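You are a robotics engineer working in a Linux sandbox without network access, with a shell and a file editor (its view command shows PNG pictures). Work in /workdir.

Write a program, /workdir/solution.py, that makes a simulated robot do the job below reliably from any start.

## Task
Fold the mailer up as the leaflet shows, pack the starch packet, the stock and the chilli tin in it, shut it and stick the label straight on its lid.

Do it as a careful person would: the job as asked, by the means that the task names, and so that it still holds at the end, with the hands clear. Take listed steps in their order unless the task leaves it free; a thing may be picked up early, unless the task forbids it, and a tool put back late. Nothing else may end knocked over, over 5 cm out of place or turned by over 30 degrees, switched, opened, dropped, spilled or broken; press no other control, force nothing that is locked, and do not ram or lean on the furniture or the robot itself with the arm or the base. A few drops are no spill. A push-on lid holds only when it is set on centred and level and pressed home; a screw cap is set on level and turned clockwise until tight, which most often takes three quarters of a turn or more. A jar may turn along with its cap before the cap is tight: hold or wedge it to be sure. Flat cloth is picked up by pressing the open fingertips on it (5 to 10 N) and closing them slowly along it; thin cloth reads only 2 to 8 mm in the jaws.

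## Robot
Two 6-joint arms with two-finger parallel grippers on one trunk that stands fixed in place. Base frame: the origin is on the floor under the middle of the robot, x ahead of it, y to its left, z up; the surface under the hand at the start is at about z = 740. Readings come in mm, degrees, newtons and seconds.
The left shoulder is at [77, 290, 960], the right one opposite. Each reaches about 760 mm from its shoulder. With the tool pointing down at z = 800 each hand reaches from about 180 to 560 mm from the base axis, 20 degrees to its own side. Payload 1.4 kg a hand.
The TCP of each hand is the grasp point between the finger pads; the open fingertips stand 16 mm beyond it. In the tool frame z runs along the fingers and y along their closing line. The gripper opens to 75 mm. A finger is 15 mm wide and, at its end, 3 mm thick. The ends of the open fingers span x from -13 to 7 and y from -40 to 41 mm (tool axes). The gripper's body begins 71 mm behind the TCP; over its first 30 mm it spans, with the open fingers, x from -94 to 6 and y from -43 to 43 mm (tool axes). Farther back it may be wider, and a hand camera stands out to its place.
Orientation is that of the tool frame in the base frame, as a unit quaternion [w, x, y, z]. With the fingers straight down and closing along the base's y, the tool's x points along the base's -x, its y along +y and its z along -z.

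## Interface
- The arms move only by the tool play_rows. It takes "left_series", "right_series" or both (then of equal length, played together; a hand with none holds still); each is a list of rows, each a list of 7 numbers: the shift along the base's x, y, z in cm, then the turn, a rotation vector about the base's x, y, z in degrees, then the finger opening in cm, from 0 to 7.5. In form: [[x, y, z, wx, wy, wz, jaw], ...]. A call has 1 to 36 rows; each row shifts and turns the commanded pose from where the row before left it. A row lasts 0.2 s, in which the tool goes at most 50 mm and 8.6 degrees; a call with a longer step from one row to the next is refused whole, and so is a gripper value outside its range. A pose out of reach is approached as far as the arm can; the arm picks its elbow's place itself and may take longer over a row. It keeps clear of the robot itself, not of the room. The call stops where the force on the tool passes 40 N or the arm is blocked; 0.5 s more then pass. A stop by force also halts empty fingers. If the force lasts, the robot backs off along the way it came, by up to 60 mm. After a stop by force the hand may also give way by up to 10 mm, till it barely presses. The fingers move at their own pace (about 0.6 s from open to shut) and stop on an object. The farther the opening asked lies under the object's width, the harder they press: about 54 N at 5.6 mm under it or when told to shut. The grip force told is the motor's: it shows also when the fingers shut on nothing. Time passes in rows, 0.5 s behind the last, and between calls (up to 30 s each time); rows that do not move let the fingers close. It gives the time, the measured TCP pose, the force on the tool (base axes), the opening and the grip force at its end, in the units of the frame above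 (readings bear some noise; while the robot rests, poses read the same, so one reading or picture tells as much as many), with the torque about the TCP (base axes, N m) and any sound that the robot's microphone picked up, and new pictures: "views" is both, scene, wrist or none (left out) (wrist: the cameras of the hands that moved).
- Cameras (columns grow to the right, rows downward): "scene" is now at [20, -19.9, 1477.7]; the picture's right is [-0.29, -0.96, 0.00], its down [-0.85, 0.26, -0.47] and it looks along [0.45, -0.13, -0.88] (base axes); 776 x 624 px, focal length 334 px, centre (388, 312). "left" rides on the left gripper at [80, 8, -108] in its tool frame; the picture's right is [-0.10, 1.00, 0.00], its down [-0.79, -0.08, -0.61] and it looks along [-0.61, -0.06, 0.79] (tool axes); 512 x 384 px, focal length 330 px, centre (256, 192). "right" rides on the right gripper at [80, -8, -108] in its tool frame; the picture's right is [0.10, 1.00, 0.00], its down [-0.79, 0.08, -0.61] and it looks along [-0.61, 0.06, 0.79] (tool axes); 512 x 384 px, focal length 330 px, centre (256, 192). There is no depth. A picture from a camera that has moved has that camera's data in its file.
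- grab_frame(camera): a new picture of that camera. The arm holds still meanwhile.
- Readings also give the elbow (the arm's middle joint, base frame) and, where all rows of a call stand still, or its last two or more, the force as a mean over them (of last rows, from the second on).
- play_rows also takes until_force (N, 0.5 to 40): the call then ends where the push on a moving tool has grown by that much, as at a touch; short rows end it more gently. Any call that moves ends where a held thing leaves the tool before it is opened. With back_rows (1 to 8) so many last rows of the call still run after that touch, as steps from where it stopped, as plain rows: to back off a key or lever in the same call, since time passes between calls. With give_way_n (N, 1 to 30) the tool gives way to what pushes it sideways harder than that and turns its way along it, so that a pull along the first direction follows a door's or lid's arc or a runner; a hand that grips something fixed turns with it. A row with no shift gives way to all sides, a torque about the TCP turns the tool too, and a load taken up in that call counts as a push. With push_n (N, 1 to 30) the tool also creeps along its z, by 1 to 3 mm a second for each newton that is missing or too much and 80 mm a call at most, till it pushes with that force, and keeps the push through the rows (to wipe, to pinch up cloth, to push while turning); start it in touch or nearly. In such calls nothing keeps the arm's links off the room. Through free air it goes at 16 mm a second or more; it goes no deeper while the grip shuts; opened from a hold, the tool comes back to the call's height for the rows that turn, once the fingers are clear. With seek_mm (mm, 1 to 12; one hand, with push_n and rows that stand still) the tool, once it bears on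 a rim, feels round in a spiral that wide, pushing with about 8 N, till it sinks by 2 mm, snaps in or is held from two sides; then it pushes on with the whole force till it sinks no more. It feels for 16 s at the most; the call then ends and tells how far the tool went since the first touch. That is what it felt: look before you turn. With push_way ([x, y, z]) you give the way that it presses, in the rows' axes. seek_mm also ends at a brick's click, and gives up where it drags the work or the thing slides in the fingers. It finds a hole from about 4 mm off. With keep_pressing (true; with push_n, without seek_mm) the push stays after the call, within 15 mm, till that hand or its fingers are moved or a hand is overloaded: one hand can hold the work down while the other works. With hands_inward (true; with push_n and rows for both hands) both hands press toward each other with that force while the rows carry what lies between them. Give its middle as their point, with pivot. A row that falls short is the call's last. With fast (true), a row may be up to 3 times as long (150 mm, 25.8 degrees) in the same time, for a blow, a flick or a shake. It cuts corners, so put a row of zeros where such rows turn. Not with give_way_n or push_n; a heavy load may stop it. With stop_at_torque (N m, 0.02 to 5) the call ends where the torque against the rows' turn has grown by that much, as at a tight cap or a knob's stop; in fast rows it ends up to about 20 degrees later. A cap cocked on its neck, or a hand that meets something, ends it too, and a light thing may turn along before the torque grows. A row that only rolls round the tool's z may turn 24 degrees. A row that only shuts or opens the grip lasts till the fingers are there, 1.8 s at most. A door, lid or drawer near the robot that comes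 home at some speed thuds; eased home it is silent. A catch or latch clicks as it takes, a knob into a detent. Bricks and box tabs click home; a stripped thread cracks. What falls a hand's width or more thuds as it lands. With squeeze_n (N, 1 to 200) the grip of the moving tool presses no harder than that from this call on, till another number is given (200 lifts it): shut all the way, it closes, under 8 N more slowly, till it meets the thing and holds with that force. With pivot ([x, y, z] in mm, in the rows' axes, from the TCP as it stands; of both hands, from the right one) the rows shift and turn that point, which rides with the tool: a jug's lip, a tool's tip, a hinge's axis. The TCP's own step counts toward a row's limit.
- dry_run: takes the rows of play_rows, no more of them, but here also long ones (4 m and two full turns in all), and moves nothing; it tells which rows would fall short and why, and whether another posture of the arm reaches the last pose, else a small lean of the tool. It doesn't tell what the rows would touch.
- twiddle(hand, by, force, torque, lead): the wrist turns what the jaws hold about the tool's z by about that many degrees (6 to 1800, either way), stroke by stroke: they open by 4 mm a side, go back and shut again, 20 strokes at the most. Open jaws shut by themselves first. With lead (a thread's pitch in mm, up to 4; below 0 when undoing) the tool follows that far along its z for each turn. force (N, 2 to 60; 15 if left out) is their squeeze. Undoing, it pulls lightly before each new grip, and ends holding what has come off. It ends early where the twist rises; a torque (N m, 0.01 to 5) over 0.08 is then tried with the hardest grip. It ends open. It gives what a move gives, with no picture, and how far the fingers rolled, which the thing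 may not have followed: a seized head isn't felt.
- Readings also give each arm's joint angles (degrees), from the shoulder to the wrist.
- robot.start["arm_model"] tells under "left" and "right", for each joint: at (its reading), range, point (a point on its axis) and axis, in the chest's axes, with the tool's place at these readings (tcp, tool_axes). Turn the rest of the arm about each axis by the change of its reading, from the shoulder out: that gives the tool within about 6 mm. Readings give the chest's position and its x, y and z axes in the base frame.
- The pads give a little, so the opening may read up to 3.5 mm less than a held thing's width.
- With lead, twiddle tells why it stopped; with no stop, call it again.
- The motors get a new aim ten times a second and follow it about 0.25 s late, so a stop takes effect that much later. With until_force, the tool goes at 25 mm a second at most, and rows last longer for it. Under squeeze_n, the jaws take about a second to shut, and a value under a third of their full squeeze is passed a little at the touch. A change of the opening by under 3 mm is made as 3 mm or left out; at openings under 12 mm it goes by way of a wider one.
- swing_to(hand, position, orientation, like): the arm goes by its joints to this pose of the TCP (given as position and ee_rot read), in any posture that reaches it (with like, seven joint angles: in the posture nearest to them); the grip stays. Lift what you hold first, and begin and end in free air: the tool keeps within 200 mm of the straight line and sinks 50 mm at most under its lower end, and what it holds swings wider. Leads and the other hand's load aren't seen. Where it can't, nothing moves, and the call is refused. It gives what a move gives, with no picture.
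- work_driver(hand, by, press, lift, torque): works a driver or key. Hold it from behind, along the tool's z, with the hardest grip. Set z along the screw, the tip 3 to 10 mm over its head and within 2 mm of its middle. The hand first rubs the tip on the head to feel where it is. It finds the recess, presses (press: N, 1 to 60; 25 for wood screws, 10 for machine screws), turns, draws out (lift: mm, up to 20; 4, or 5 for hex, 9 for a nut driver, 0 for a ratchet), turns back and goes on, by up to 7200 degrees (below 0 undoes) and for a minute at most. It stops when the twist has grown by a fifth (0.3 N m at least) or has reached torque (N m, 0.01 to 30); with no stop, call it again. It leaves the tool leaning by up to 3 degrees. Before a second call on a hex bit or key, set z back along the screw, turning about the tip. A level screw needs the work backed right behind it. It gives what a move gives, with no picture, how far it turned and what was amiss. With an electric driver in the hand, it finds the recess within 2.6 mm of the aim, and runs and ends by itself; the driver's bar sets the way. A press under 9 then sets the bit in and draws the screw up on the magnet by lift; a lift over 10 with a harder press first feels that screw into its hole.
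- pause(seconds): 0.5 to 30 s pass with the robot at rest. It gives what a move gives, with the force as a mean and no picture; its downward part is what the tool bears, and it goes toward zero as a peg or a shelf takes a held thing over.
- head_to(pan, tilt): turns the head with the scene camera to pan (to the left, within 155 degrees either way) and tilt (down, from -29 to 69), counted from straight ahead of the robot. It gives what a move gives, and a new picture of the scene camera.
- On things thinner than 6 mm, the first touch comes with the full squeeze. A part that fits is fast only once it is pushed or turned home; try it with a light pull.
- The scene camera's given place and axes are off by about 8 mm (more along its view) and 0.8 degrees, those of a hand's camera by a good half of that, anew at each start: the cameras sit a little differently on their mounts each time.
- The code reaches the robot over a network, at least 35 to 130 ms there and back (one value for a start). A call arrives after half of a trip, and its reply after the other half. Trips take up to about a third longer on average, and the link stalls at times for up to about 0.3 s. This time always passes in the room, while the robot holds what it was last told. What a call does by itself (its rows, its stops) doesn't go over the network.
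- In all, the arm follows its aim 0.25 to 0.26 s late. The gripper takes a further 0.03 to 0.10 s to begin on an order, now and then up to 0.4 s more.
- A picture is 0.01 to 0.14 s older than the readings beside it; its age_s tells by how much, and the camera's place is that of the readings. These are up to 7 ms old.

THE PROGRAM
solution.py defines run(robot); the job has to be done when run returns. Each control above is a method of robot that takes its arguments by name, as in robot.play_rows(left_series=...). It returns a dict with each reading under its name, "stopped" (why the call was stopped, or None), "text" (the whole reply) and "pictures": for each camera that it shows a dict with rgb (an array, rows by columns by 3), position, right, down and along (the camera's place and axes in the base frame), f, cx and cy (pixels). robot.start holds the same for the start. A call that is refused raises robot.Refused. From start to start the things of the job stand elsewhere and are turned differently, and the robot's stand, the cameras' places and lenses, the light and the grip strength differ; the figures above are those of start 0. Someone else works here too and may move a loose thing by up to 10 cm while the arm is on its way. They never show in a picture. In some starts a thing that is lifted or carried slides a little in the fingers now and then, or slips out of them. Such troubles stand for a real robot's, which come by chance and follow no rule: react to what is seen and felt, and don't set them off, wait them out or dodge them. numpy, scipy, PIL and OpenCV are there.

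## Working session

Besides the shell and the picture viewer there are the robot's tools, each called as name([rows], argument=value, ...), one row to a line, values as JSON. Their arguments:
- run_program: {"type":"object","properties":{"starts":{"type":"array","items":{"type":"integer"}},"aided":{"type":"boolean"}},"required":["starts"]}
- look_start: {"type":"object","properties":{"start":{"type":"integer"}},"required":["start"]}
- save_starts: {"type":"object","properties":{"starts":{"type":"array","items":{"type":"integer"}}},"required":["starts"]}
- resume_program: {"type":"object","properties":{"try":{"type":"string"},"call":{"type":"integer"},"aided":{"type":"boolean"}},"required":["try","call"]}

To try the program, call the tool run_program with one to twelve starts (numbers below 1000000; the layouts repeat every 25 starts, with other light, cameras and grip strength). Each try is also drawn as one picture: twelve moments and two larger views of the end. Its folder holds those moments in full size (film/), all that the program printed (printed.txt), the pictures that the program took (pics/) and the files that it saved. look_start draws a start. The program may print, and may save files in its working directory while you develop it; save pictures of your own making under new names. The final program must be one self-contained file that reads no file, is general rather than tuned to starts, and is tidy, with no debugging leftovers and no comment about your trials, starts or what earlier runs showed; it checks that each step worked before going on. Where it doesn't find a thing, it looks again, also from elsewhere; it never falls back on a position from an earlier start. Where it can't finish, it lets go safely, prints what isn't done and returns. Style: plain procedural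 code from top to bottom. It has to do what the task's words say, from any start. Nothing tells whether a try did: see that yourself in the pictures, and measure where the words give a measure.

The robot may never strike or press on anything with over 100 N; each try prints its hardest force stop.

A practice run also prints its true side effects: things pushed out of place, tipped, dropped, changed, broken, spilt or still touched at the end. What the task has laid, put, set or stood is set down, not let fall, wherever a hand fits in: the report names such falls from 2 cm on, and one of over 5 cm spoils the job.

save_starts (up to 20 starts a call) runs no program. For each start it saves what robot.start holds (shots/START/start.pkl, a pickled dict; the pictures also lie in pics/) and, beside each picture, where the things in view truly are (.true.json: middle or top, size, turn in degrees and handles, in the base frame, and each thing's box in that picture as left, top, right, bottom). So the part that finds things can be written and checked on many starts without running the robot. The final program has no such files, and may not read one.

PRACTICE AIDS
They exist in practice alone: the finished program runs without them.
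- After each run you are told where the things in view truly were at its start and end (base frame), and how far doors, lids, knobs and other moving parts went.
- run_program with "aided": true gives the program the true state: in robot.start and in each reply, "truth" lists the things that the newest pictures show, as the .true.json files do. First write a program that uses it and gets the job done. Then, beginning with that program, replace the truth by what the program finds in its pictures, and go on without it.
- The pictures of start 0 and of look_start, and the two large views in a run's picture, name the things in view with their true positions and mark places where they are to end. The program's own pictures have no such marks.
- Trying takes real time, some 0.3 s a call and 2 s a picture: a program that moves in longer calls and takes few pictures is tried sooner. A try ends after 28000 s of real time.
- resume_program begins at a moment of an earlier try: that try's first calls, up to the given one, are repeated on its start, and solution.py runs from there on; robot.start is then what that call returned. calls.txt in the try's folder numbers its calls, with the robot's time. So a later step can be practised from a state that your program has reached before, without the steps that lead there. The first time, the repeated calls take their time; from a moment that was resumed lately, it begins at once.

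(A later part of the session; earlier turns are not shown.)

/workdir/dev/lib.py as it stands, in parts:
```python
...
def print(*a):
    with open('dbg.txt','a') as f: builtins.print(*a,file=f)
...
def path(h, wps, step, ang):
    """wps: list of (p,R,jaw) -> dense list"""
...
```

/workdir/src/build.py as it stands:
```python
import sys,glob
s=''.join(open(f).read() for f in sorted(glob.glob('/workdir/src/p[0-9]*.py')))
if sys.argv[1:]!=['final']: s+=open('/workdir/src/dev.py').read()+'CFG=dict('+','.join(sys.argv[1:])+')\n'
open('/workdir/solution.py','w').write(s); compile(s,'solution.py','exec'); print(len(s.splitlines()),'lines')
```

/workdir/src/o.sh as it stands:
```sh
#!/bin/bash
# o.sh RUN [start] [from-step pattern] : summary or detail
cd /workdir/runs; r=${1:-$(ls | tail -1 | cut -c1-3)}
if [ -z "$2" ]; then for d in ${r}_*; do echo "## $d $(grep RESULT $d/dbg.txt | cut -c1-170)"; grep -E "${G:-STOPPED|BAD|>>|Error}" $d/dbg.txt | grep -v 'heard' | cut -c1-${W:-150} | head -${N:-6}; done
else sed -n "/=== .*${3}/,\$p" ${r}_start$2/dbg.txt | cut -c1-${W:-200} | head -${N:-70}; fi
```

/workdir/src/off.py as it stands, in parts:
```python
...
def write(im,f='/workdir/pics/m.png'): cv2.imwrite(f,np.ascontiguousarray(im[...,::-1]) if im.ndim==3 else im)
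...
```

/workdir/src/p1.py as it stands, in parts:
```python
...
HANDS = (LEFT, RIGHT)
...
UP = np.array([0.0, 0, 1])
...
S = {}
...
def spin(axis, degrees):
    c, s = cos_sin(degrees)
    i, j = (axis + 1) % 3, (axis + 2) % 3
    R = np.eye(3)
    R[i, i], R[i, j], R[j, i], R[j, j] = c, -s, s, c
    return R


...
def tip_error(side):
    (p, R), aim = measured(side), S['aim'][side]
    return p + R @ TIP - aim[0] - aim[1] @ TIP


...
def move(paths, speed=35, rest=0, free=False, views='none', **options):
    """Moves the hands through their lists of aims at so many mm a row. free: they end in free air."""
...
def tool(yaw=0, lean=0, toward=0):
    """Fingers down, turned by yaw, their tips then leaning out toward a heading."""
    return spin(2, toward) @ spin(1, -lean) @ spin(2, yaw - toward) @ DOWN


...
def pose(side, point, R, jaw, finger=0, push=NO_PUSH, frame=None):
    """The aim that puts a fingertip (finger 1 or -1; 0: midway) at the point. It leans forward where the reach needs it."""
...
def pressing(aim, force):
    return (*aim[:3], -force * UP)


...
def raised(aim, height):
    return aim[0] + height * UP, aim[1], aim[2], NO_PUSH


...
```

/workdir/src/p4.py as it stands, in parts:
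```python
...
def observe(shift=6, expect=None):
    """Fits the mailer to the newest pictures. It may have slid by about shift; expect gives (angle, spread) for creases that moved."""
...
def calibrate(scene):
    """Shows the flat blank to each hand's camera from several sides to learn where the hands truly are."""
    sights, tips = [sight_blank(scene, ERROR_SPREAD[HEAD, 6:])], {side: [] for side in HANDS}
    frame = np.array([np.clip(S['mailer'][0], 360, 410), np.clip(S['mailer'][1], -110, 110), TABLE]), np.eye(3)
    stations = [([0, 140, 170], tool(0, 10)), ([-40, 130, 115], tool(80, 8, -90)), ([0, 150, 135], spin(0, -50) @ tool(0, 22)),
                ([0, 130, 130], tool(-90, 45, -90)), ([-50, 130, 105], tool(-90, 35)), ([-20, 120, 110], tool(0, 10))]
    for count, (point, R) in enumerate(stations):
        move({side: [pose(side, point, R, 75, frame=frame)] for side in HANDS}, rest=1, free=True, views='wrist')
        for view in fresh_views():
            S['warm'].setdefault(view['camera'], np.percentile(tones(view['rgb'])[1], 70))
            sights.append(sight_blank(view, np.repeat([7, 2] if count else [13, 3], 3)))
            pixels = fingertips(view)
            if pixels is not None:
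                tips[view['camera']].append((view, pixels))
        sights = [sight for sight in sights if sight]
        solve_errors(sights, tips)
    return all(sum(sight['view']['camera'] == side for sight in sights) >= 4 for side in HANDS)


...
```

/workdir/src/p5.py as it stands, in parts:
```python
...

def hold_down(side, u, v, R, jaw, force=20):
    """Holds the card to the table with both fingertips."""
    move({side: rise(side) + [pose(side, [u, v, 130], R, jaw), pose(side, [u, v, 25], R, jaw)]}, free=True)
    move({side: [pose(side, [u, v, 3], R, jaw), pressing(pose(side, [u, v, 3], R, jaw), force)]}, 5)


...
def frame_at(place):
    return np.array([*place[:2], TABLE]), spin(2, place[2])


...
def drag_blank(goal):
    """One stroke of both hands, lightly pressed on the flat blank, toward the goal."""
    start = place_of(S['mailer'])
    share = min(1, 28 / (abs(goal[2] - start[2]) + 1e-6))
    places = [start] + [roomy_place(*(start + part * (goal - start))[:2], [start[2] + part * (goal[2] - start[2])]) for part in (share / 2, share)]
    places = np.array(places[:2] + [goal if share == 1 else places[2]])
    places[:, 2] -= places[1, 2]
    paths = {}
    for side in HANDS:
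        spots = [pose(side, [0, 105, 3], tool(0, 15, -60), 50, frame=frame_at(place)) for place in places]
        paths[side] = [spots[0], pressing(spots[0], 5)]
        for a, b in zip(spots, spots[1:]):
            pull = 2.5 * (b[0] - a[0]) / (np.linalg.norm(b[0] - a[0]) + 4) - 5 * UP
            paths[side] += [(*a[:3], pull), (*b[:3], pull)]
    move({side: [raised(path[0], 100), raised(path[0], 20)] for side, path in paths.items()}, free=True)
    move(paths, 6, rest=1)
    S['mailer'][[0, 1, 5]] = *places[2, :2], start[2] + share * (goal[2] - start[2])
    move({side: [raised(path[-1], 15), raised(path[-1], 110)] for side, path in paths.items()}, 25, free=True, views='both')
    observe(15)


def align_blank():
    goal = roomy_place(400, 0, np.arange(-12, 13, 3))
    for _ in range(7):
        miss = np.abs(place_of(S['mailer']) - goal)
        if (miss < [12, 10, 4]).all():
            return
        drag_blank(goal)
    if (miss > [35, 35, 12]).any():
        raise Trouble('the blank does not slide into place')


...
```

run_program(starts=[0,5,12,14,2,7], aided=true)

```text
start 0: the program ran to its end; ended at 35 s after 9 calls; force stops 0; side effects: none; picture: runs/057_start0/film.png
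truly, at the start (base frame, mm): mailer middle [338.0, -129.0, 741.0], turned -72.0 degrees; starch packet middle [336.0, 230.0, 754.0], turned -79.0 degrees; mailer inside top [342.0, -128.0, 743.0], turned -72.0 degrees; stock middle [425.0, 241.0, 754.0], turned -79.0 degrees; chilli tin middle [246.0, 218.0, 754.0], turned -82.0 degrees; label middle [290.0, -497.0, 815.0], turned -88.0 degrees; mailer front wall middle [245.0, -159.0, 741.0], turned to 0.0 degrees (shut 90.0, open 0.0); mailer left inner wall middle [268.0, 89.0, 741.0], turned to 0.0 degrees (shut 90.0, open 0.0); mailer left wall top middle [280.0, 51.0, 741.0], turned to 0.0 degrees (shut 90.0, open 0.0); white goods tray middle [333.0, 229.0, 747.0], turned -82.0 degrees; mailer right front ear middle [288.0, -290.0, 741.0], turned to -0.0 degrees (shut 90.0, open 0.0); mailer left outer wall middle [292.0, 13.0, 741.0], turned to 0.0 degrees (shut 90.0, open 0.0); mailer left back ear middle [388.0, 31.0, 741.0], turned to 0.0 degrees (shut 90.0, open 0.0); mailer right outer wall middle [384.0, -272.0, 741.0], turned to 0.0 degrees (shut 90.0, open 0.0); mailer left front ear middle [204.0, -28.0, 741.0], turned to -0.0 degrees (shut 90.0, open 0.0); mailer right wall top middle [396.0, -310.0, 741.0], turned to 0.0 degrees (shut 90.0, open 0.0)
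truly, at the end (base frame, mm): mailer middle [338.0, -129.0, 741.0], turned -72.0 degrees; mailer inside top [342.0, -128.0, 743.0], turned -72.0 degrees; chilli tin middle [246.0, 218.0, 754.0], turned -82.0 degrees; mailer left outer wall middle [292.0, 13.0, 741.0], turned to 0.0 degrees (shut 90.0, open 0.0); mailer left wall top middle [280.0, 51.0, 741.0], turned to 0.0 degrees (shut 90.0, open 0.0); mailer right front ear middle [288.0, -290.0, 741.0], turned to -0.0 degrees (shut 90.0, open 0.0); mailer left back ear middle [388.0, 31.0, 741.0], turned to 0.0 degrees (shut 90.0, open 0.0); mailer right outer wall middle [384.0, -272.0, 741.0], turned to 0.0 degrees (shut 90.0, open 0.0); mailer left inner wall middle [268.0, 89.0, 741.0], turned to 0.0 degrees (shut 90.0, open 0.0); mailer front wall middle [245.0, -159.0, 741.0], turned to 0.0 degrees (shut 90.0, open 0.0); mailer right wall top middle [396.0, -310.0, 741.0], turned to 0.0 degrees (shut 90.0, open 0.0); mailer left front ear middle [204.0, -28.0, 741.0], turned to -0.0 degrees (shut 90.0, open 0.0); mailer right inner wall middle [408.0, -347.0, 741.0], turned to 0.0 degrees (shut 90.0, open 0.0); mailer right back ear middle [472.0, -231.0, 741.0], turned to 0.0 degrees (shut 90.0, open 0.0); mailer back wall middle [431.0, -99.0, 741.0], turned to -0.0 degrees (shut 90.0, open 0.0); mailer left lid wing middle [483.0, 53.0, 741.0], turned to 0.0 degrees (shut 90.0, open 0.0)
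truly, parts that move: mailer front wall turns from 90 (shut) to 0 (open) degrees: 0 at the start, 0 to 0 on the way, 0 at the end; mailer left inner wall turns from 90 (shut) to 0 (open) degrees: 0 at the start, 0 to 0 on the way, 0 at the end; mailer left wall top turns from 90 (shut) to 0 (open) degrees: 0 at the start, 0 to 0 on the way, 0 at the end; mailer right front ear turns from 90 (shut) to 0 (open) degrees: -0 at the start, -0 to -0 on the way, -0 at the end; mailer left outer wall turns from 90 (shut) to 0 (open) degrees: 0 at the start, 0 to 0 on the way, 0 at the end; mailer left back ear turns from 90 (shut) to 0 (open) degrees: 0 at the start, 0 to 0 on the way, 0 at the end; mailer right outer wall turns from 90 (shut) to 0 (open) degrees: 0 at the start, 0 to 0 on the way, 0 at the end; mailer left front ear turns from 90 (shut) to 0 (open) degrees: -0 at the start, -0 to -0 on the way, -0 at the end
FAILED find the blank: Trouble('a pose is out of reach')

start 5: the program ran to its end; ended at 107 s after 30 calls; force stops 0; side effects: none; picture: runs/057_start5/film.png
truly, at the start (base frame, mm): mailer middle [452.0, -178.0, 741.0], turned -30.0 degrees; starch packet middle [394.0, 234.0, 754.0], turned -69.0 degrees; mailer inside top [454.0, -175.0, 743.0], turned -30.0 degrees; stock middle [478.0, 262.0, 754.0], turned -69.0 degrees; chilli tin middle [307.0, 206.0, 754.0], turned -72.0 degrees; label middle [375.0, -459.0, 815.0], turned -108.0 degrees; mailer left front ear middle [284.0, -192.0, 741.0], turned to -0.0 degrees (shut 90.0, open 0.0); mailer left outer wall middle [322.0, -102.0, 741.0], turned to 0.0 degrees (shut 90.0, open 0.0); mailer left wall top middle [288.0, -82.0, 741.0], turned to 0.0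 degrees (shut 90.0, open 0.0); mailer left inner wall middle [254.0, -62.0, 741.0], turned to 0.0 degrees (shut 90.0, open 0.0); mailer left back ear middle [382.0, -25.0, 741.0], turned to 0.0 degrees (shut 90.0, open 0.0); mailer front wall middle [402.0, -263.0, 741.0], turned to 0.0 degrees (shut 90.0, open 0.0); mailer back wall middle [501.0, -94.0, 741.0], turned to -0.0 degrees (shut 90.0, open 0.0); white goods tray middle [391.0, 233.0, 747.0], turned -72.0 degrees; mailer left lid wing middle [439.0, 55.0, 741.0], turned to 0.0 degrees (shut 90.0, open 0.0); mailer right front ear middle [521.0, -331.0, 741.0], turned to -0.0 degrees (shut 90.0, open 0.0)
truly, at the end (base frame, mm): mailer middle [411.0, -132.0, 742.0], turned -82.0 degrees; starch packet middle [393.0, 235.0, 754.0], turned -69.0 degrees; mailer inside top [415.0, -132.0, 743.0], turned -82.0 degrees; stock middle [478.0, 263.0, 754.0], turned -69.0 degrees; chilli tin middle [307.0, 207.0, 754.0], turned -72.0 degrees; label middle [375.0, -459.0, 815.0], turned -108.0 degrees; mailer left outer wall middle [392.0, 17.0, 741.0], turned to -0.0 degrees (shut 90.0, open 0.0); mailer right outer wall middle [431.0, -281.0, 742.0], turned to 0.0 degrees (shut 90.0, open 0.0); mailer right front ear middle [334.0, -281.0, 742.0], turned to 0.1 degrees (shut 90.0, open 0.0); mailer left back ear middle [489.0, 17.0, 742.0], turned to 0.1 degrees (shut 90.0, open 0.0); mailer left wall top middle [387.0, 56.0, 742.0], turned to 0.1 degrees (shut 90.0, open 0.0); mailer right wall top middle [436.0, -320.0, 742.0], turned to 0.0 degrees (shut 90.0, open 0.0); mailer front wall middle [314.0, -145.0, 742.0], turned to 0.1 degrees (shut 90.0, open 0.0); mailer left front ear middle [298.0, -8.0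, 742.0], turned to 0.1 degrees (shut 90.0, open 0.0); mailer left inner wall middle [381.0, 95.0, 742.0], turned to 0.1 degrees (shut 90.0, open 0.0); mailer back wall middle [509.0, -119.0, 741.0], turned to 0.0 degrees (shut 90.0, open 0.0)
truly, parts that move: mailer left front ear turns from 90 (shut) to 0 (open) degrees: -0 at the start, -0 to 0.1 on the way, 0.1 at the end; mailer left outer wall turns from 90 (shut) to 0 (open) degrees: 0 at the start, 0 to 0.1 on the way, -0 at the end; mailer left wall top turns from 90 (shut) to 0 (open) degrees: 0 at the start, 0 to 0.2 on the way, 0.1 at the end; mailer left inner wall turns from 90 (shut) to 0 (open) degrees: 0 at the start, 0 to 0.1 on the way, 0.1 at the end; mailer left back ear turns from 90 (shut) to 0 (open) degrees: 0 at the start, 0 to 0.2 on the way, 0.1 at the end; mailer front wall turns from 90 (shut) to 0 (open) degrees: 0 at the start, 0 to 0.1 on the way, 0.1 at the end; mailer back wall turns from 90 (shut) to 0 (open) degrees: -0 at the start, -0 to -0 on the way, 0 at the end; mailer left lid wing turns from 90 (shut) to 0 (open) degrees: 0 at the start, 0 to 0.1 on the way, 0.1 at the end
FAILED lay the blank straight: Trouble('the blank does not slide into place')

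start 12: the program ran to its end; ended at 33 s after 9 calls; force stops 0; side effects: none; picture: runs/057_start12/film.png
truly, at the start (base frame, mm): mailer middle [379.0, 75.0, 741.0], turned -123.0 degrees; starch packet middle [370.0, 480.0, 754.0], turned -69.0 degrees; mailer inside top [382.0, 73.0, 743.0], turned -123.0 degrees; stock middle [455.0, 507.0, 754.0], turned -69.0 degrees; chilli tin middle [284.0, 452.0, 754.0], turned -72.0 degrees; label middle [334.0, -302.0, 815.0], turned -87.0 degrees; label feeder middle [369.0, -301.0, 777.0], turned -87.0 degrees; mailer right lid wing middle [472.0, -139.0, 741.0], turned to 0.0 degrees (shut 90.0, open 0.0); mailer right back ear middle [386.0, -93.0, 741.0], turned to 0.0 degrees (shut 90.0, open 0.0); mailer right inner wall middle [255.0, -117.0, 741.0], turned to 0.0 degrees (shut 90.0, open 0.0); mailer left front ear middle [372.0, 243.0, 741.0], turned to -0.0 degrees (shut 90.0, open 0.0); mailer right wall top middle [276.0, -84.0, 741.0], turned to 0.0 degrees (shut 90.0, open 0.0); mailer right outer wall middle [298.0, -51.0, 741.0], turned to 0.0 degrees (shut 90.0, open 0.0); mailer front wall middle [297.0, 128.0, 741.0], turned to 0.0 degrees (shut 90.0, open 0.0); mailer left outer wall middle [460.0, 201.0, 741.0], turned to 0.0 degrees (shut 90.0, open 0.0); mailer lid middle [542.0, -30.0, 741.0], turned to -0.0 degrees (shut 90.0, open 0.0)
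truly, at the end (base frame, mm): mailer middle [379.0, 75.0, 741.0], turned -123.0 degrees; mailer inside top [382.0, 73.0, 743.0], turned -123.0 degrees; stock middle [455.0, 507.0, 754.0], turned -69.0 degrees; chilli tin middle [284.0, 452.0, 754.0], turned -72.0 degrees; mailer right outer wall middle [298.0, -51.0, 741.0], turned to 0.0 degrees (shut 90.0, open 0.0); mailer right wall top middle [276.0, -84.0, 741.0], turned to 0.0 degrees (shut 90.0, open 0.0); mailer right back ear middle [386.0, -93.0, 741.0], turned to 0.0 degrees (shut 90.0, open 0.0); mailer left front ear middle [372.0, 243.0, 741.0], turned to -0.0 degrees (shut 90.0, open 0.0); mailer front wall middle [297.0, 128.0, 741.0], turned to 0.0 degrees (shut 90.0, open 0.0); mailer right inner wall middle [255.0, -117.0, 741.0], turned to 0.0 degrees (shut 90.0, open 0.0); mailer left outer wall middle [460.0, 201.0, 741.0], turned to 0.0 degrees (shut 90.0, open 0.0); mailer right front ear middle [223.0, 12.0, 741.0], turned to -0.0 degrees (shut 90.0, open 0.0); mailer back wall middle [461.0, 22.0, 741.0], turned to -0.0 degrees (shut 90.0, open 0.0); mailer left wall top middle [482.0, 235.0, 741.0], turned to 0.0 degrees (shut 90.0, open 0.0); mailer right lid wing middle [472.0, -139.0, 741.0], turned to 0.0 degrees (shut 90.0, open 0.0); mailer left inner wall middle [503.0, 268.0, 741.0], turned to 0.0 degrees (shut 90.0, open 0.0)
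truly, parts that move: mailer right lid wing turns from 90 (shut) to 0 (open) degrees: 0 at the start, 0 to 0 on the way, 0 at the end; mailer right back ear turns from 90 (shut) to 0 (open) degrees: 0 at the start, 0 to 0 on the way, 0 at the end; mailer right inner wall turns from 90 (shut) to 0 (open) degrees: 0 at the start, 0 to 0 on the way, 0 at the end; mailer left front ear turns from 90 (shut) to 0 (open) degrees: -0 at the start, -0 to -0 on the way, -0 at the end; mailer right wall top turns from 90 (shut) to 0 (open) degrees: 0 at the start, 0 to 0 on the way, 0 at the end; mailer right outer wall turns from 90 (shut) to 0 (open) degrees: 0 at the start, 0 to 0 on the way, 0 at the end; mailer front wall turns from 90 (shut) to 0 (open) degrees: 0 at the start, 0 to 0 on the way, 0 at the end; mailer left outer wall turns from 90 (shut) to 0 (open) degrees: 0 at the start, 0 to 0 on the way, 0 at the end
FAILED find the blank: Trouble('a pose is out of reach')

start 14: the program ran to its end; ended at 34 s after 9 calls; force stops 0; side effects: none; picture: runs/057_start14/film.png
truly, at the start (base frame, mm): mailer middle [416.0, 91.0, 741.0], turned -74.0 degrees; starch packet middle [448.0, 485.0, 754.0], turned -95.0 degrees; mailer inside top [420.0, 93.0, 743.0], turned -74.0 degrees; stock middle [537.0, 473.0, 754.0], turned -95.0 degrees; chilli tin middle [358.0, 498.0, 754.0], turned -98.0 degrees; label middle [460.0, -298.0, 815.0], turned -54.0 degrees; label feeder middle [489.0, -278.0, 777.0], turned -54.0 degrees; mailer right inner wall middle [481.0, -128.0, 741.0], turned to 0.0 degrees (shut 90.0, open 0.0); mailer right wall top middle [470.0, -91.0, 741.0], turned to 0.0 degrees (shut 90.0, open 0.0); mailer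 left inner wall middle [351.0, 311.0, 741.0], turned to 0.0 degrees (shut 90.0, open 0.0); mailer left wall top middle [363.0, 274.0, 741.0], turned to 0.0 degrees (shut 90.0, open 0.0); mailer right front ear middle [363.0, -68.0, 741.0], turned to -0.0 degrees (shut 90.0, open 0.0); mailer left outer wall middle [374.0, 235.0, 741.0], turned to 0.0 degrees (shut 90.0, open 0.0); mailer left front ear middle [285.0, 196.0, 741.0], turned to -0.0 degrees (shut 90.0, open 0.0); mailer right outer wall middle [459.0, -52.0, 741.0], turned to 0.0 degrees (shut 90.0, open 0.0); mailer left back ear middle [470.0, 251.0, 741.0], turned to 0.0 degrees (shut 90.0, open 0.0)
truly, at the end (base frame, mm): mailer middle [416.0, 91.0, 741.0], turned -74.0 degrees; mailer inside top [420.0, 93.0, 743.0], turned -74.0 degrees; stock middle [537.0, 473.0, 754.0], turned -95.0 degrees; mailer left outer wall middle [374.0, 235.0, 741.0], turned to 0.0 degrees (shut 90.0, open 0.0); mailer right front ear middle [363.0, -68.0, 741.0], turned to -0.0 degrees (shut 90.0, open 0.0); mailer left wall top middle [363.0, 274.0, 741.0], turned to 0.0 degrees (shut 90.0, open 0.0); mailer left front ear middle [285.0, 196.0, 741.0], turned to -0.0 degrees (shut 90.0, open 0.0); mailer left inner wall middle [351.0, 311.0, 741.0], turned to 0.0 degrees (shut 90.0, open 0.0); mailer front wall middle [323.0, 64.0, 741.0], turned to 0.0 degrees (shut 90.0, open 0.0); mailer right outer wall middle [459.0, -52.0, 741.0], turned to 0.0 degrees (shut 90.0, open 0.0); mailer left back ear middle [470.0, 251.0, 741.0], turned to 0.0 degrees (shut 90.0, open 0.0); mailer right wall top middle [470.0, -91.0, 741.0], turned to 0.0 degrees (shut 90.0, open 0.0); mailer right inner wall middle [481.0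, -128.0, 741.0], turned to 0.0 degrees (shut 90.0, open 0.0); mailer back wall middle [510.0, 119.0, 741.0], turned to -0.0 degrees (shut 90.0, open 0.0); mailer right back ear middle [548.0, -13.0, 741.0], turned to 0.0 degrees (shut 90.0, open 0.0); mailer left lid wing middle [566.0, 271.0, 741.0], turned to 0.0 degrees (shut 90.0, open 0.0)
truly, parts that move: mailer right inner wall turns from 90 (shut) to 0 (open) degrees: 0 at the start, 0 to 0 on the way, 0 at the end; mailer right wall top turns from 90 (shut) to 0 (open) degrees: 0 at the start, 0 to 0 on the way, 0 at the end; mailer left inner wall turns from 90 (shut) to 0 (open) degrees: 0 at the start, 0 to 0 on the way, 0 at the end; mailer left wall top turns from 90 (shut) to 0 (open) degrees: 0 at the start, 0 to 0 on the way, 0 at the end; mailer right front ear turns from 90 (shut) to 0 (open) degrees: -0 at the start, -0 to -0 on the way, -0 at the end; mailer left outer wall turns from 90 (shut) to 0 (open) degrees: 0 at the start, 0 to 0 on the way, 0 at the end; mailer left front ear turns from 90 (shut) to 0 (open) degrees: -0 at the start, -0 to -0 on the way, -0 at the end; mailer right outer wall turns from 90 (shut) to 0 (open) degrees: 0 at the start, 0 to 0 on the way, 0 at the end
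FAILED find the blank: Trouble('a pose is out of reach')

start 2: the program ran to its end; ended at 35 s after 9 calls; force stops 0; side effects: none; picture: runs/057_start2/film.png
truly, at the start (base frame, mm): mailer middle [405.0, -50.0, 741.0], turned -97.0 degrees; starch packet middle [488.0, 336.0, 754.0], turned -97.0 degrees; mailer inside top [409.0, -51.0, 743.0], turned -97.0 degrees; stock middle [575.0, 320.0, 754.0], turned -97.0 degrees; chilli tin middle [398.0, 352.0, 754.0], turned -100.0 degrees; label middle [483.0, -454.0, 815.0], turned -75.0 degrees; mailer front wall middle [308.0, -38.0, 741.0], turned to 0.0 degrees (shut 90.0, open 0.0); mailer right front ear middle [292.0, -174.0, 741.0], turned to -0.0 degrees (shut 90.0, open 0.0); mailer left inner wall middle [434.0, 177.0, 741.0], turned to 0.0 degrees (shut 90.0, open 0.0); mailer left front ear middle [327.0, 99.0, 741.0], turned to -0.0 degrees (shut 90.0, open 0.0); mailer left wall top middle [429.0, 138.0, 741.0], turned to 0.0 degrees (shut 90.0, open 0.0); mailer left outer wall middle [424.0, 99.0, 741.0], turned to 0.0 degrees (shut 90.0, open 0.0); mailer right outer wall middle [386.0, -199.0, 741.0], turned to 0.0 degrees (shut 90.0, open 0.0); white goods tray middle [485.0, 337.0, 747.0], turned -100.0 degrees; mailer right wall top middle [381.0, -239.0, 741.0], turned to 0.0 degrees (shut 90.0, open 0.0); mailer back wall middle [502.0, -63.0, 741.0], turned to -0.0 degrees (shut 90.0, open 0.0)
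truly, at the end (base frame, mm): mailer middle [405.0, -50.0, 741.0], turned -97.0 degrees; mailer inside top [409.0, -51.0, 743.0], turned -97.0 degrees; stock middle [575.0, 320.0, 754.0], turned -97.0 degrees; label middle [483.0, -454.0, 815.0], turned -75.0 degrees; mailer right outer wall middle [386.0, -199.0, 741.0], turned to 0.0 degrees (shut 90.0, open 0.0); mailer left front ear middle [327.0, 99.0, 741.0], turned to -0.0 degrees (shut 90.0, open 0.0); mailer right wall top middle [381.0, -239.0, 741.0], turned to 0.0 degrees (shut 90.0, open 0.0); mailer right front ear middle [292.0, -174.0, 741.0], turned to -0.0 degrees (shut 90.0, open 0.0); mailer left outer wall middle [424.0, 99.0, 741.0], turned to 0.0 degrees (shut 90.0, open 0.0); mailer left wall top middle [429.0, 138.0, 741.0], turned to 0.0 degrees (shut 90.0, open 0.0); mailer right inner wall middle [376.0, -277.0, 741.0], turned to 0.0 degrees (shut 90.0, open 0.0); mailer front wall middle [308.0, -38.0, 741.0], turned to 0.0 degrees (shut 90.0, open 0.0); mailer right back ear middle [483.0, -199.0, 741.0], turned to 0.0 degrees (shut 90.0, open 0.0); mailer left inner wall middle [434.0, 177.0, 741.0], turned to 0.0 degrees (shut 90.0, open 0.0); mailer left back ear middle [518.0, 74.0, 741.0], turned to 0.0 degrees (shut 90.0, open 0.0); mailer back wall middle [502.0, -63.0, 741.0], turned to -0.0 degrees (shut 90.0, open 0.0)
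truly, parts that move: mailer front wall turns from 90 (shut) to 0 (open) degrees: 0 at the start, 0 to 0 on the way, 0 at the end; mailer right front ear turns from 90 (shut) to 0 (open) degrees: -0 at the start, -0 to -0 on the way, -0 at the end; mailer left inner wall turns from 90 (shut) to 0 (open) degrees: 0 at the start, 0 to 0 on the way, 0 at the end; mailer left front ear turns from 90 (shut) to 0 (open) degrees: -0 at the start, -0 to -0 on the way, -0 at the end; mailer left wall top turns from 90 (shut) to 0 (open) degrees: 0 at the start, 0 to 0 on the way, 0 at the end; mailer left outer wall turns from 90 (shut) to 0 (open) degrees: 0 at the start, 0 to 0 on the way, 0 at the end; mailer right outer wall turns from 90 (shut) to 0 (open) degrees: 0 at the start, 0 to 0 on the way, 0 at the end; mailer right wall top turns from 90 (shut) to 0 (open) degrees: 0 at the start, 0 to 0 on the way, 0 at the end
FAILED find the blank: Trouble('a pose is out of reach')

start 7: the program ran to its end; ended at 33 s after 9 calls; force stops 0; side effects: none; picture: runs/057_start7/film.png
truly, at the start (base frame, mm): mailer middle [407.0, 20.0, 741.0], turned -102.0 degrees; starch packet middle [406.0, 382.0, 754.0], turned -80.0 degrees; mailer inside top [410.0, 19.0, 743.0], turned -102.0 degrees; stock middle [495.0, 393.0, 754.0], turned -80.0 degrees; chilli tin middle [316.0, 370.0, 754.0], turned -83.0 degrees; label middle [415.0, -372.0, 815.0], turned -76.0 degrees; mailer left front ear middle [341.0, 175.0, 741.0], turned to -0.0 degrees (shut 90.0, open 0.0); label feeder middle [450.0, -363.0, 777.0], turned -76.0 degrees; mailer left wall top middle [447.0, 205.0, 741.0], turned to 0.0 degrees (shut 90.0, open 0.0); mailer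 left inner wall middle [455.0, 244.0, 741.0], turned to 0.0 degrees (shut 90.0, open 0.0); mailer left outer wall middle [439.0, 166.0, 741.0], turned to 0.0 degrees (shut 90.0, open 0.0); white goods tray middle [403.0, 381.0, 747.0], turned -83.0 degrees; mailer right inner wall middle [358.0, -204.0, 741.0], turned to 0.0 degrees (shut 90.0, open 0.0); mailer front wall middle [311.0, 41.0, 741.0], turned to 0.0 degrees (shut 90.0, open 0.0); mailer right wall top middle [366.0, -166.0, 741.0], turned to 0.0 degrees (shut 90.0, open 0.0); mailer left back ear middle [530.0, 134.0, 741.0], turned to 0.0 degrees (shut 90.0, open 0.0)
truly, at the end (base frame, mm): mailer middle [407.0, 20.0, 741.0], turned -102.0 degrees; mailer inside top [410.0, 19.0, 743.0], turned -102.0 degrees; stock middle [495.0, 393.0, 754.0], turned -80.0 degrees; chilli tin middle [316.0, 370.0, 754.0], turned -83.0 degrees; mailer right outer wall middle [375.0, -127.0, 741.0], turned to 0.0 degrees (shut 90.0, open 0.0); mailer left front ear middle [341.0, 175.0, 741.0], turned to -0.0 degrees (shut 90.0, open 0.0); mailer right wall top middle [366.0, -166.0, 741.0], turned to 0.0 degrees (shut 90.0, open 0.0); mailer right front ear middle [283.0, -94.0, 741.0], turned to -0.0 degrees (shut 90.0, open 0.0); mailer left outer wall middle [439.0, 166.0, 741.0], turned to 0.0 degrees (shut 90.0, open 0.0); mailer right inner wall middle [358.0, -204.0, 741.0], turned to 0.0 degrees (shut 90.0, open 0.0); mailer left wall top middle [447.0, 205.0, 741.0], turned to 0.0 degrees (shut 90.0, open 0.0); mailer right back ear middle [472.0, -135.0, 741.0], turned to 0.0 degrees (shut 90.0, open 0.0); mailer front wall middle [311.0, 41.0, 741.0], turned to 0.0 degrees (shut 90.0, open 0.0);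 mailer left inner wall middle [455.0, 244.0, 741.0], turned to 0.0 degrees (shut 90.0, open 0.0); mailer left back ear middle [530.0, 134.0, 741.0], turned to 0.0 degrees (shut 90.0, open 0.0); mailer back wall middle [502.0, -1.0, 741.0], turned to -0.0 degrees (shut 90.0, open 0.0)
truly, parts that move: mailer left front ear turns from 90 (shut) to 0 (open) degrees: -0 at the start, -0 to -0 on the way, -0 at the end; mailer left wall top turns from 90 (shut) to 0 (open) degrees: 0 at the start, 0 to 0 on the way, 0 at the end; mailer left inner wall turns from 90 (shut) to 0 (open) degrees: 0 at the start, 0 to 0 on the way, 0 at the end; mailer left outer wall turns from 90 (shut) to 0 (open) degrees: 0 at the start, 0 to 0 on the way, 0 at the end; mailer right inner wall turns from 90 (shut) to 0 (open) degrees: 0 at the start, 0 to 0 on the way, 0 at the end; mailer front wall turns from 90 (shut) to 0 (open) degrees: 0 at the start, 0 to 0 on the way, 0 at the end; mailer right wall top turns from 90 (shut) to 0 (open) degrees: 0 at the start, 0 to 0 on the way, 0 at the end; mailer left back ear turns from 90 (shut) to 0 (open) degrees: 0 at the start, 0 to 0 on the way, 0 at the end
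FAILED find the blank: Trouble('stopped in row 1 (left hand): the arm was blocked (arm near the other arm); the commanded pose is now the measured one')
```

```bash
cd /workdir; src/o.sh 057; src/o.sh 057 0 find; src/o.sh 057 5 find; grep -h '>>' runs/056_start*/dbg.txt | cut -c1-160| head
```

```text
## 057_start0 RESULT FAILED find the blank: Trouble('a pose is out of reach')
   >> left hand out of reach, approached as far as the arm can row 4 (row 4: the arm would meet the other arm; short by 2.0 mm and 4.0 degrees)
## 057_start12 RESULT FAILED find the blank: Trouble('a pose is out of reach')
   >> right hand out of reach, approached as far as the arm can row 1 (row 1: the arm would meet the other arm; short by 5.0 mm and 7.0 degrees)
## 057_start14 RESULT FAILED find the blank: Trouble('a pose is out of reach')
   >> right hand out of reach, approached as far as the arm can row 3 (row 3: the arm would meet the other arm; short by 2.0 mm and 5.0 degrees)
## 057_start2 RESULT FAILED find the blank: Trouble('a pose is out of reach')
   >> left hand out of reach, approached as far as the arm can row 2 (row 2: the arm would meet the other arm; short by 2.0 mm and 5.0 degrees)
## 057_start5 RESULT FAILED lay the blank straight: Trouble('the blank does not slide into place')
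## 057_start7 RESULT FAILED find the blank: Trouble('stopped in row 1 (left hand): the arm was blocked (arm near the other arm); the commanded pose is now the measured one')
   STOPPED stopped in row 1 (left hand): the arm was blocked (arm near the other arm); the commanded pose is now the measured one
   >> left hand out of reach, approached as far as the arm can row 1 (row 1: the arm would meet the other arm; short by 2.0 mm and 4.0 degrees)
   >> right hand out of reach, approached as far as the arm can row 1 (row 1: the arm would meet the other arm; short by 4.0 mm and 4.0 degrees)
=== find the blank: call 0 t=0.0
#1 survey:647 
#2 survey/find_blank:592 
#3 survey/calibrate:612 L[71 150 170]e[2 -3 0]F[-3 2 0]w75 R[-18 -109 170]e[0 5 0]F[-2 -1 0]w75
#4 survey/calibrate:612 L[27 157 114]e[0 2 -1]F[2 -2 0]w75 R[-52 -95 116]e[1 -3 1]F[3 0 0]w75
#5 survey/calibrate:612 L[69 162 135]e[-1 0 0]F[-1 0 2]w75 R[-22 -124 134]e[-1 0 -1]F[0 2 -1]w75
#6 survey/calibrate:612 L[66 137 129]e[0 0 -1]F[-3 1 0]w75 R[-11 -111 132]e[1 1 2]F[2 -1 0]w75
#7 survey/calibrate:612 L[21 149 105]e[1 -1 0]F[-1 5 0]w75 R[-60 -98 104]e[-2 0 -1]F[0 0 2]w75
#8 survey/calibrate:612 L[26 147 106]e[-19 16 -4]F[-1 3 0]w75 R[-50 -100 107]e[-22 -2 -3]F[-2 -1 0]w75
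   >> left hand out of reach, approached as far as the arm can row 4 (row 4: the arm would meet the other arm; short by 2.0 mm and 4.0 degrees)

#9 <module>:74 L[26 147 107]e[0 0 0]F[-1 2 -1]w75 R[-50 -100 107]e[0 0 0]F[-1 -1 0]w75
RESULT FAILED find the blank: Trouble('a pose is out of reach')
=== find the blank: call 0 t=0.0
#1 survey:647 
#2 survey/find_blank:592 
#3 survey/calibrate:612 L[158 147 169]e[-2 1 -1]F[-2 3 0]w75 R[-83 5 174]e[-2 2 4]F[-3 -1 -1]w75
#4 survey/calibrate:612 L[132 176 113]e[1 1 -2]F[2 -2 -1]w75 R[-92 42 113]e[1 -1 -2]F[2 0 -1]w75
#5 survey/calibrate:612 L[159 143 136]e[0 0 1]F[1 0 2]w75 R[-102 -7 134]e[-1 0 -1]F[-2 2 0]w75
#6 survey/calibrate:612 L[144 128 131]e[0 -1 1]F[-2 1 -1]w75 R[-83 1 132]e[0 1 2]F[2 -2 0]w75
#7 survey/calibrate:612 L[117 170 106]e[0 -1 1]F[0 2 1]w75 R[-110 45 102]e[0 0 -3]F[0 -1 1]w75
#8 survey/calibrate:612 L[118 140 110]e[0 1 0]F[0 0 0]w75 R[-93 23 110]e[-1 -1 0]F[-2 0 -1]w75
   gauge [ 3.  17.2  1.3] [-1.8 -0.2  0.7  2.6  1.4 -0.6  4.7  3.2  1.8  0.6 -0.1  0. ] [ 1.4 -0.3  0.1 -2.2 -1.6  2.   0.5 -4.3  0.   0.1 -0.2 -0.1]
=== lay the blank straight: call 8 t=36.6
#9 align_blank/drag_blank:732 L[78 71 24]e[1 0 1]F[-4 3 2]w50 R[-76 -72 23]e[1 -1 0]F[1 0 2]w50 M[0 0 0]
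#10 align_blank/drag_blank:733 L[81 77 8]e[-9 11 5]F[-6 2 8]w50 R[-84 -54 9]e[11 -20 6]F[5 -2 6]w50 M[-16 12 -14]
#11 align_blank/drag_blank:735 L[87 65 116]e[-2 -3 3]F[-3 2 0]w50 R[-94 -36 114]e[0 0 1]F[2 -1 -1]w50 M[13 -9 13]
   see q=0.66 at [ 439. -149.   46.] err[1.5 0.3 0.1]  0.7s
#12 align_blank/drag_blank:732 L[58 91 18]e[1 3 -5]F[-3 4 2]w50 R[-54 -89 24]e[1 1 1]F[-1 0 1]w50 M[-1 0 0]
#13 align_blank/drag_blank:733 L[65 90 8]e[-3 4 5]F[-5 1 8]w50 R[-57 -85 9]e[19 -19 6]F[5 -3 6]w50 M[-21 17 -17]
#14 align_blank/drag_blank:735 L[68 84 112]e[0 -3 -1]F[-1 0 -2]w50 R[-72 -72 112]e[-1 -2 -1]F[0 0 -1]w50 M[5 -7 9]
   see q=0.67 at [ 416. -130.   28.] err[0.9 1.5 0.8]  0.9s
#15 align_blank/drag_blank:732 L[26 106 25]e[0 3 2]F[1 0 1]w50 R[-22 -100 23]e[0 1 0]F[1 -1 1]w50 M[-1 -1 -1]
#16 align_blank/drag_blank:733 L[29 108 7]e[-19 10 4]F[-7 2 9]w50 R[-33 -94 9]e[25 -11 6]F[6 -2 4]w50 M[-4 4 -12]
#17 align_blank/drag_blank:735 L[46 96 111]e[-2 -2 -2]F[-1 1 -2]w50 R[-60 -84 113]e[-2 -1 0]F[0 -1 -2]w50 M[7 -6 16]
   see q=0.65 at [ 413. -124.   16.] err[ 1.1  1.3 -0. ]  0.7s
#18 align_blank/drag_blank:732 L[12 107 25]e[1 1 2]F[0 0 2]w50 R[-6 -103 23]e[2 0 0]F[0 0 2]w50 M[-1 -1 0]
#19 align_blank/drag_blank:733 L[11 109 8]e[-22 6 5]F[-6 2 7]w50 R[-20 -98 10]e[28 -6 7]F[7 -1 4]w50 M[0 6 -5]
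#20 align_blank/drag_blank:735 L[33 100 111]e[-2 -1 -2]F[-6 2 -2]w50 R[-46 -94 113]e[-1 -1 0]F[0 0 -1]w50 M[6 -3 17]
   see q=0.64 at [ 412. -117.   12.] err[1.1 0.7 0.5]  1.0s
#21 align_blank/drag_blank:732 L[8 109 23]e[3 3 0]F[0 0 1]w50 R[-2 -105 24]e[2 0 1]F[-1 0 2]w50 M[-1 -1 -1]
#22 align_blank/drag_blank:733 L[7 108 8]e[-24 6 5]F[-8 0 8]w50 R[-10 -101 9]e[32 -7 6]F[5 -2 5]w50 M[-1 -1 -1]
#23 align_blank/drag_blank:735 L[26 99 112]e[-2 -5 -1]F[0 0 -2]w50 R[-41 -95 112]e[0 0 -1]F[0 0 -1]w50 M[7 -3 16]
   see q=0.65 at [ 413. -117.   11.] err[1.  1.  0.7]  0.6s
#24 align_blank/drag_blank:732 L[6 108 25]e[1 2 2]F[0 1 1]w50 R[-5 -101 24]e[-2 3 1]F[-2 -1 2]w50 M[-1 -1 -1]
#25 align_blank/drag_blank:733 L[4 108 7]e[-23 6 4]F[-7 1 8]w50 R[-8 -103 9]e[33 -7 6]F[5 -1 4]w50 M[-1 0 -1]
#26 align_blank/drag_blank:735 L[25 100 113]e[-2 -2 0]F[-1 0 -1]w50 R[-41 -98 112]e[0 -2 -1]F[0 1 -2]w50 M[7 -2 16]
   see q=0.64 at [ 413. -116.   10.] err[1.1 0.8 0.1]  0.9s
#27 align_blank/drag_blank:732 L[7 107 25]e[2 1 2]F[1 0 1]w50 R[-3 -105 22]e[0 -1 -1]F[-3 1 2]w50 M[-1 -1 0]
#28 align_blank/drag_blank:733 L[2 110 7]e[-23 7 4]F[-7 1 9]w50 R[-6 -102 9]e[32 -5 6]F[5 0 4]w50 M[-1 -1 -1]
#29 align_blank/drag_blank:735 L[23 101 111]e[-1 -1 -2]F[-3 2 -2]w50 R[-39 -98 111]e[1 0 -2]F[0 0 -3]w50 M[8 -1 15]
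   see q=0.66 at [ 415. -115.    9.] err[1.6 0.4 0.1]  1.0s

#30 <module>:74 L[23 101 111]e[-1 -1 -2]F[0 0 -2]w50 R[-39 -98 111]e[0 0 -2]F[0 0 -1]w50 M[-2 0 0]
RESULT FAILED lay the blank straight: Trouble('the blank does not slide into place')
   #9 >> left hand out of reach, approached as far as the arm can row 5 (row 5: the arm would meet the other arm; short by 6.0 mm and 3.0 degrees)
```

```bash
cd /workdir; python3 - <<'EOF'
s=open('src/p4.py').read()
a=s.index("    stations = ["); b=s.index("    for count, (point, R)")
s=s[:a]+"""    stations = [([0, 140, 170], tool(0, 10)), ([-40, 130, 115], tool(80, 8, -90)), ([0, 160, 135], spin(0, -50) @ tool(0, 22)),
                ([0, 160, 130], tool(-90, 45, -90)), ([-50, 175, 105], tool(-90, 35)), ([-20, 175, 110], tool(0, 15, -60))]
"""+s[b:]
open('src/p4.py','w').write(s)
s=open('src/p5.py').read()
a=s.index("    paths = {}\n"); b=s.index("def align_blank")
s=s[:a]+"""    spots = {side: [pose(side, [0, 105, 3], tool(0, 15, -60), 50, 1, frame=frame_at(place)) for place in places] for side in HANDS}
    move({side: [raised(spots[side][0], 100), raised(spots[side][0], 20)] for side in HANDS}, free=True)
    move({side: [spots[side][0], pressing(spots[side][0], 4)] for side in HANDS}, 6)
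    for stage in (1, 2):
        pulls = {side: 3.5 * unit(spots[side][stage][0] - spots[side][stage - 1][0]) for side in HANDS}
        move({side: [(*spot[:3], pulls[side] - 4 * UP) for spot in spots[side][stage - 1:stage + 1]] for side in HANDS}, 6, rest=1)
    for _ in range(2):
        lags = {side: -tip_error(side) * [1, 1, 0] for side in HANDS}
        if max(map(np.linalg.norm, lags.values())) > 5:
            move({side: [(*spots[side][2][:3], S['aim'][side][3] + 0.15 * lags[side])] for side in HANDS}, 6, rest=2)
    S['mailer'][[0, 1, 5]] = *places[2, :2], start[2] + share * (goal[2] - start[2])
    ends = {side: (spots[side][2][0] + tip_error(side), *spots[side][2][1:]) for side in HANDS}
    move({side: [ends[side], raised(ends[side], 110)] for side in HANDS}, 25, free=True, views='both')
    observe(15)


"""+s[b:]
s=s.replace("def hold_down(",'''def unit(vector):
    return vector / (np.linalg.norm(vector) + 1e-9)


def hold_down(''')
open('src/p5.py','w').write(s)
EOF
python3 - <<'EOF'
import sys; sys.path.insert(0,'/workdir/src')
from off import *
print(tool(0,15,-60))
EOF
python3 src/build.py "pics=('raise_front','fold_front_ear')"
```

```text
[[-1.   0.   0.1]
 [-0.   1.  -0.2]
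 [-0.1 -0.2 -1. ]]
968 lines
```

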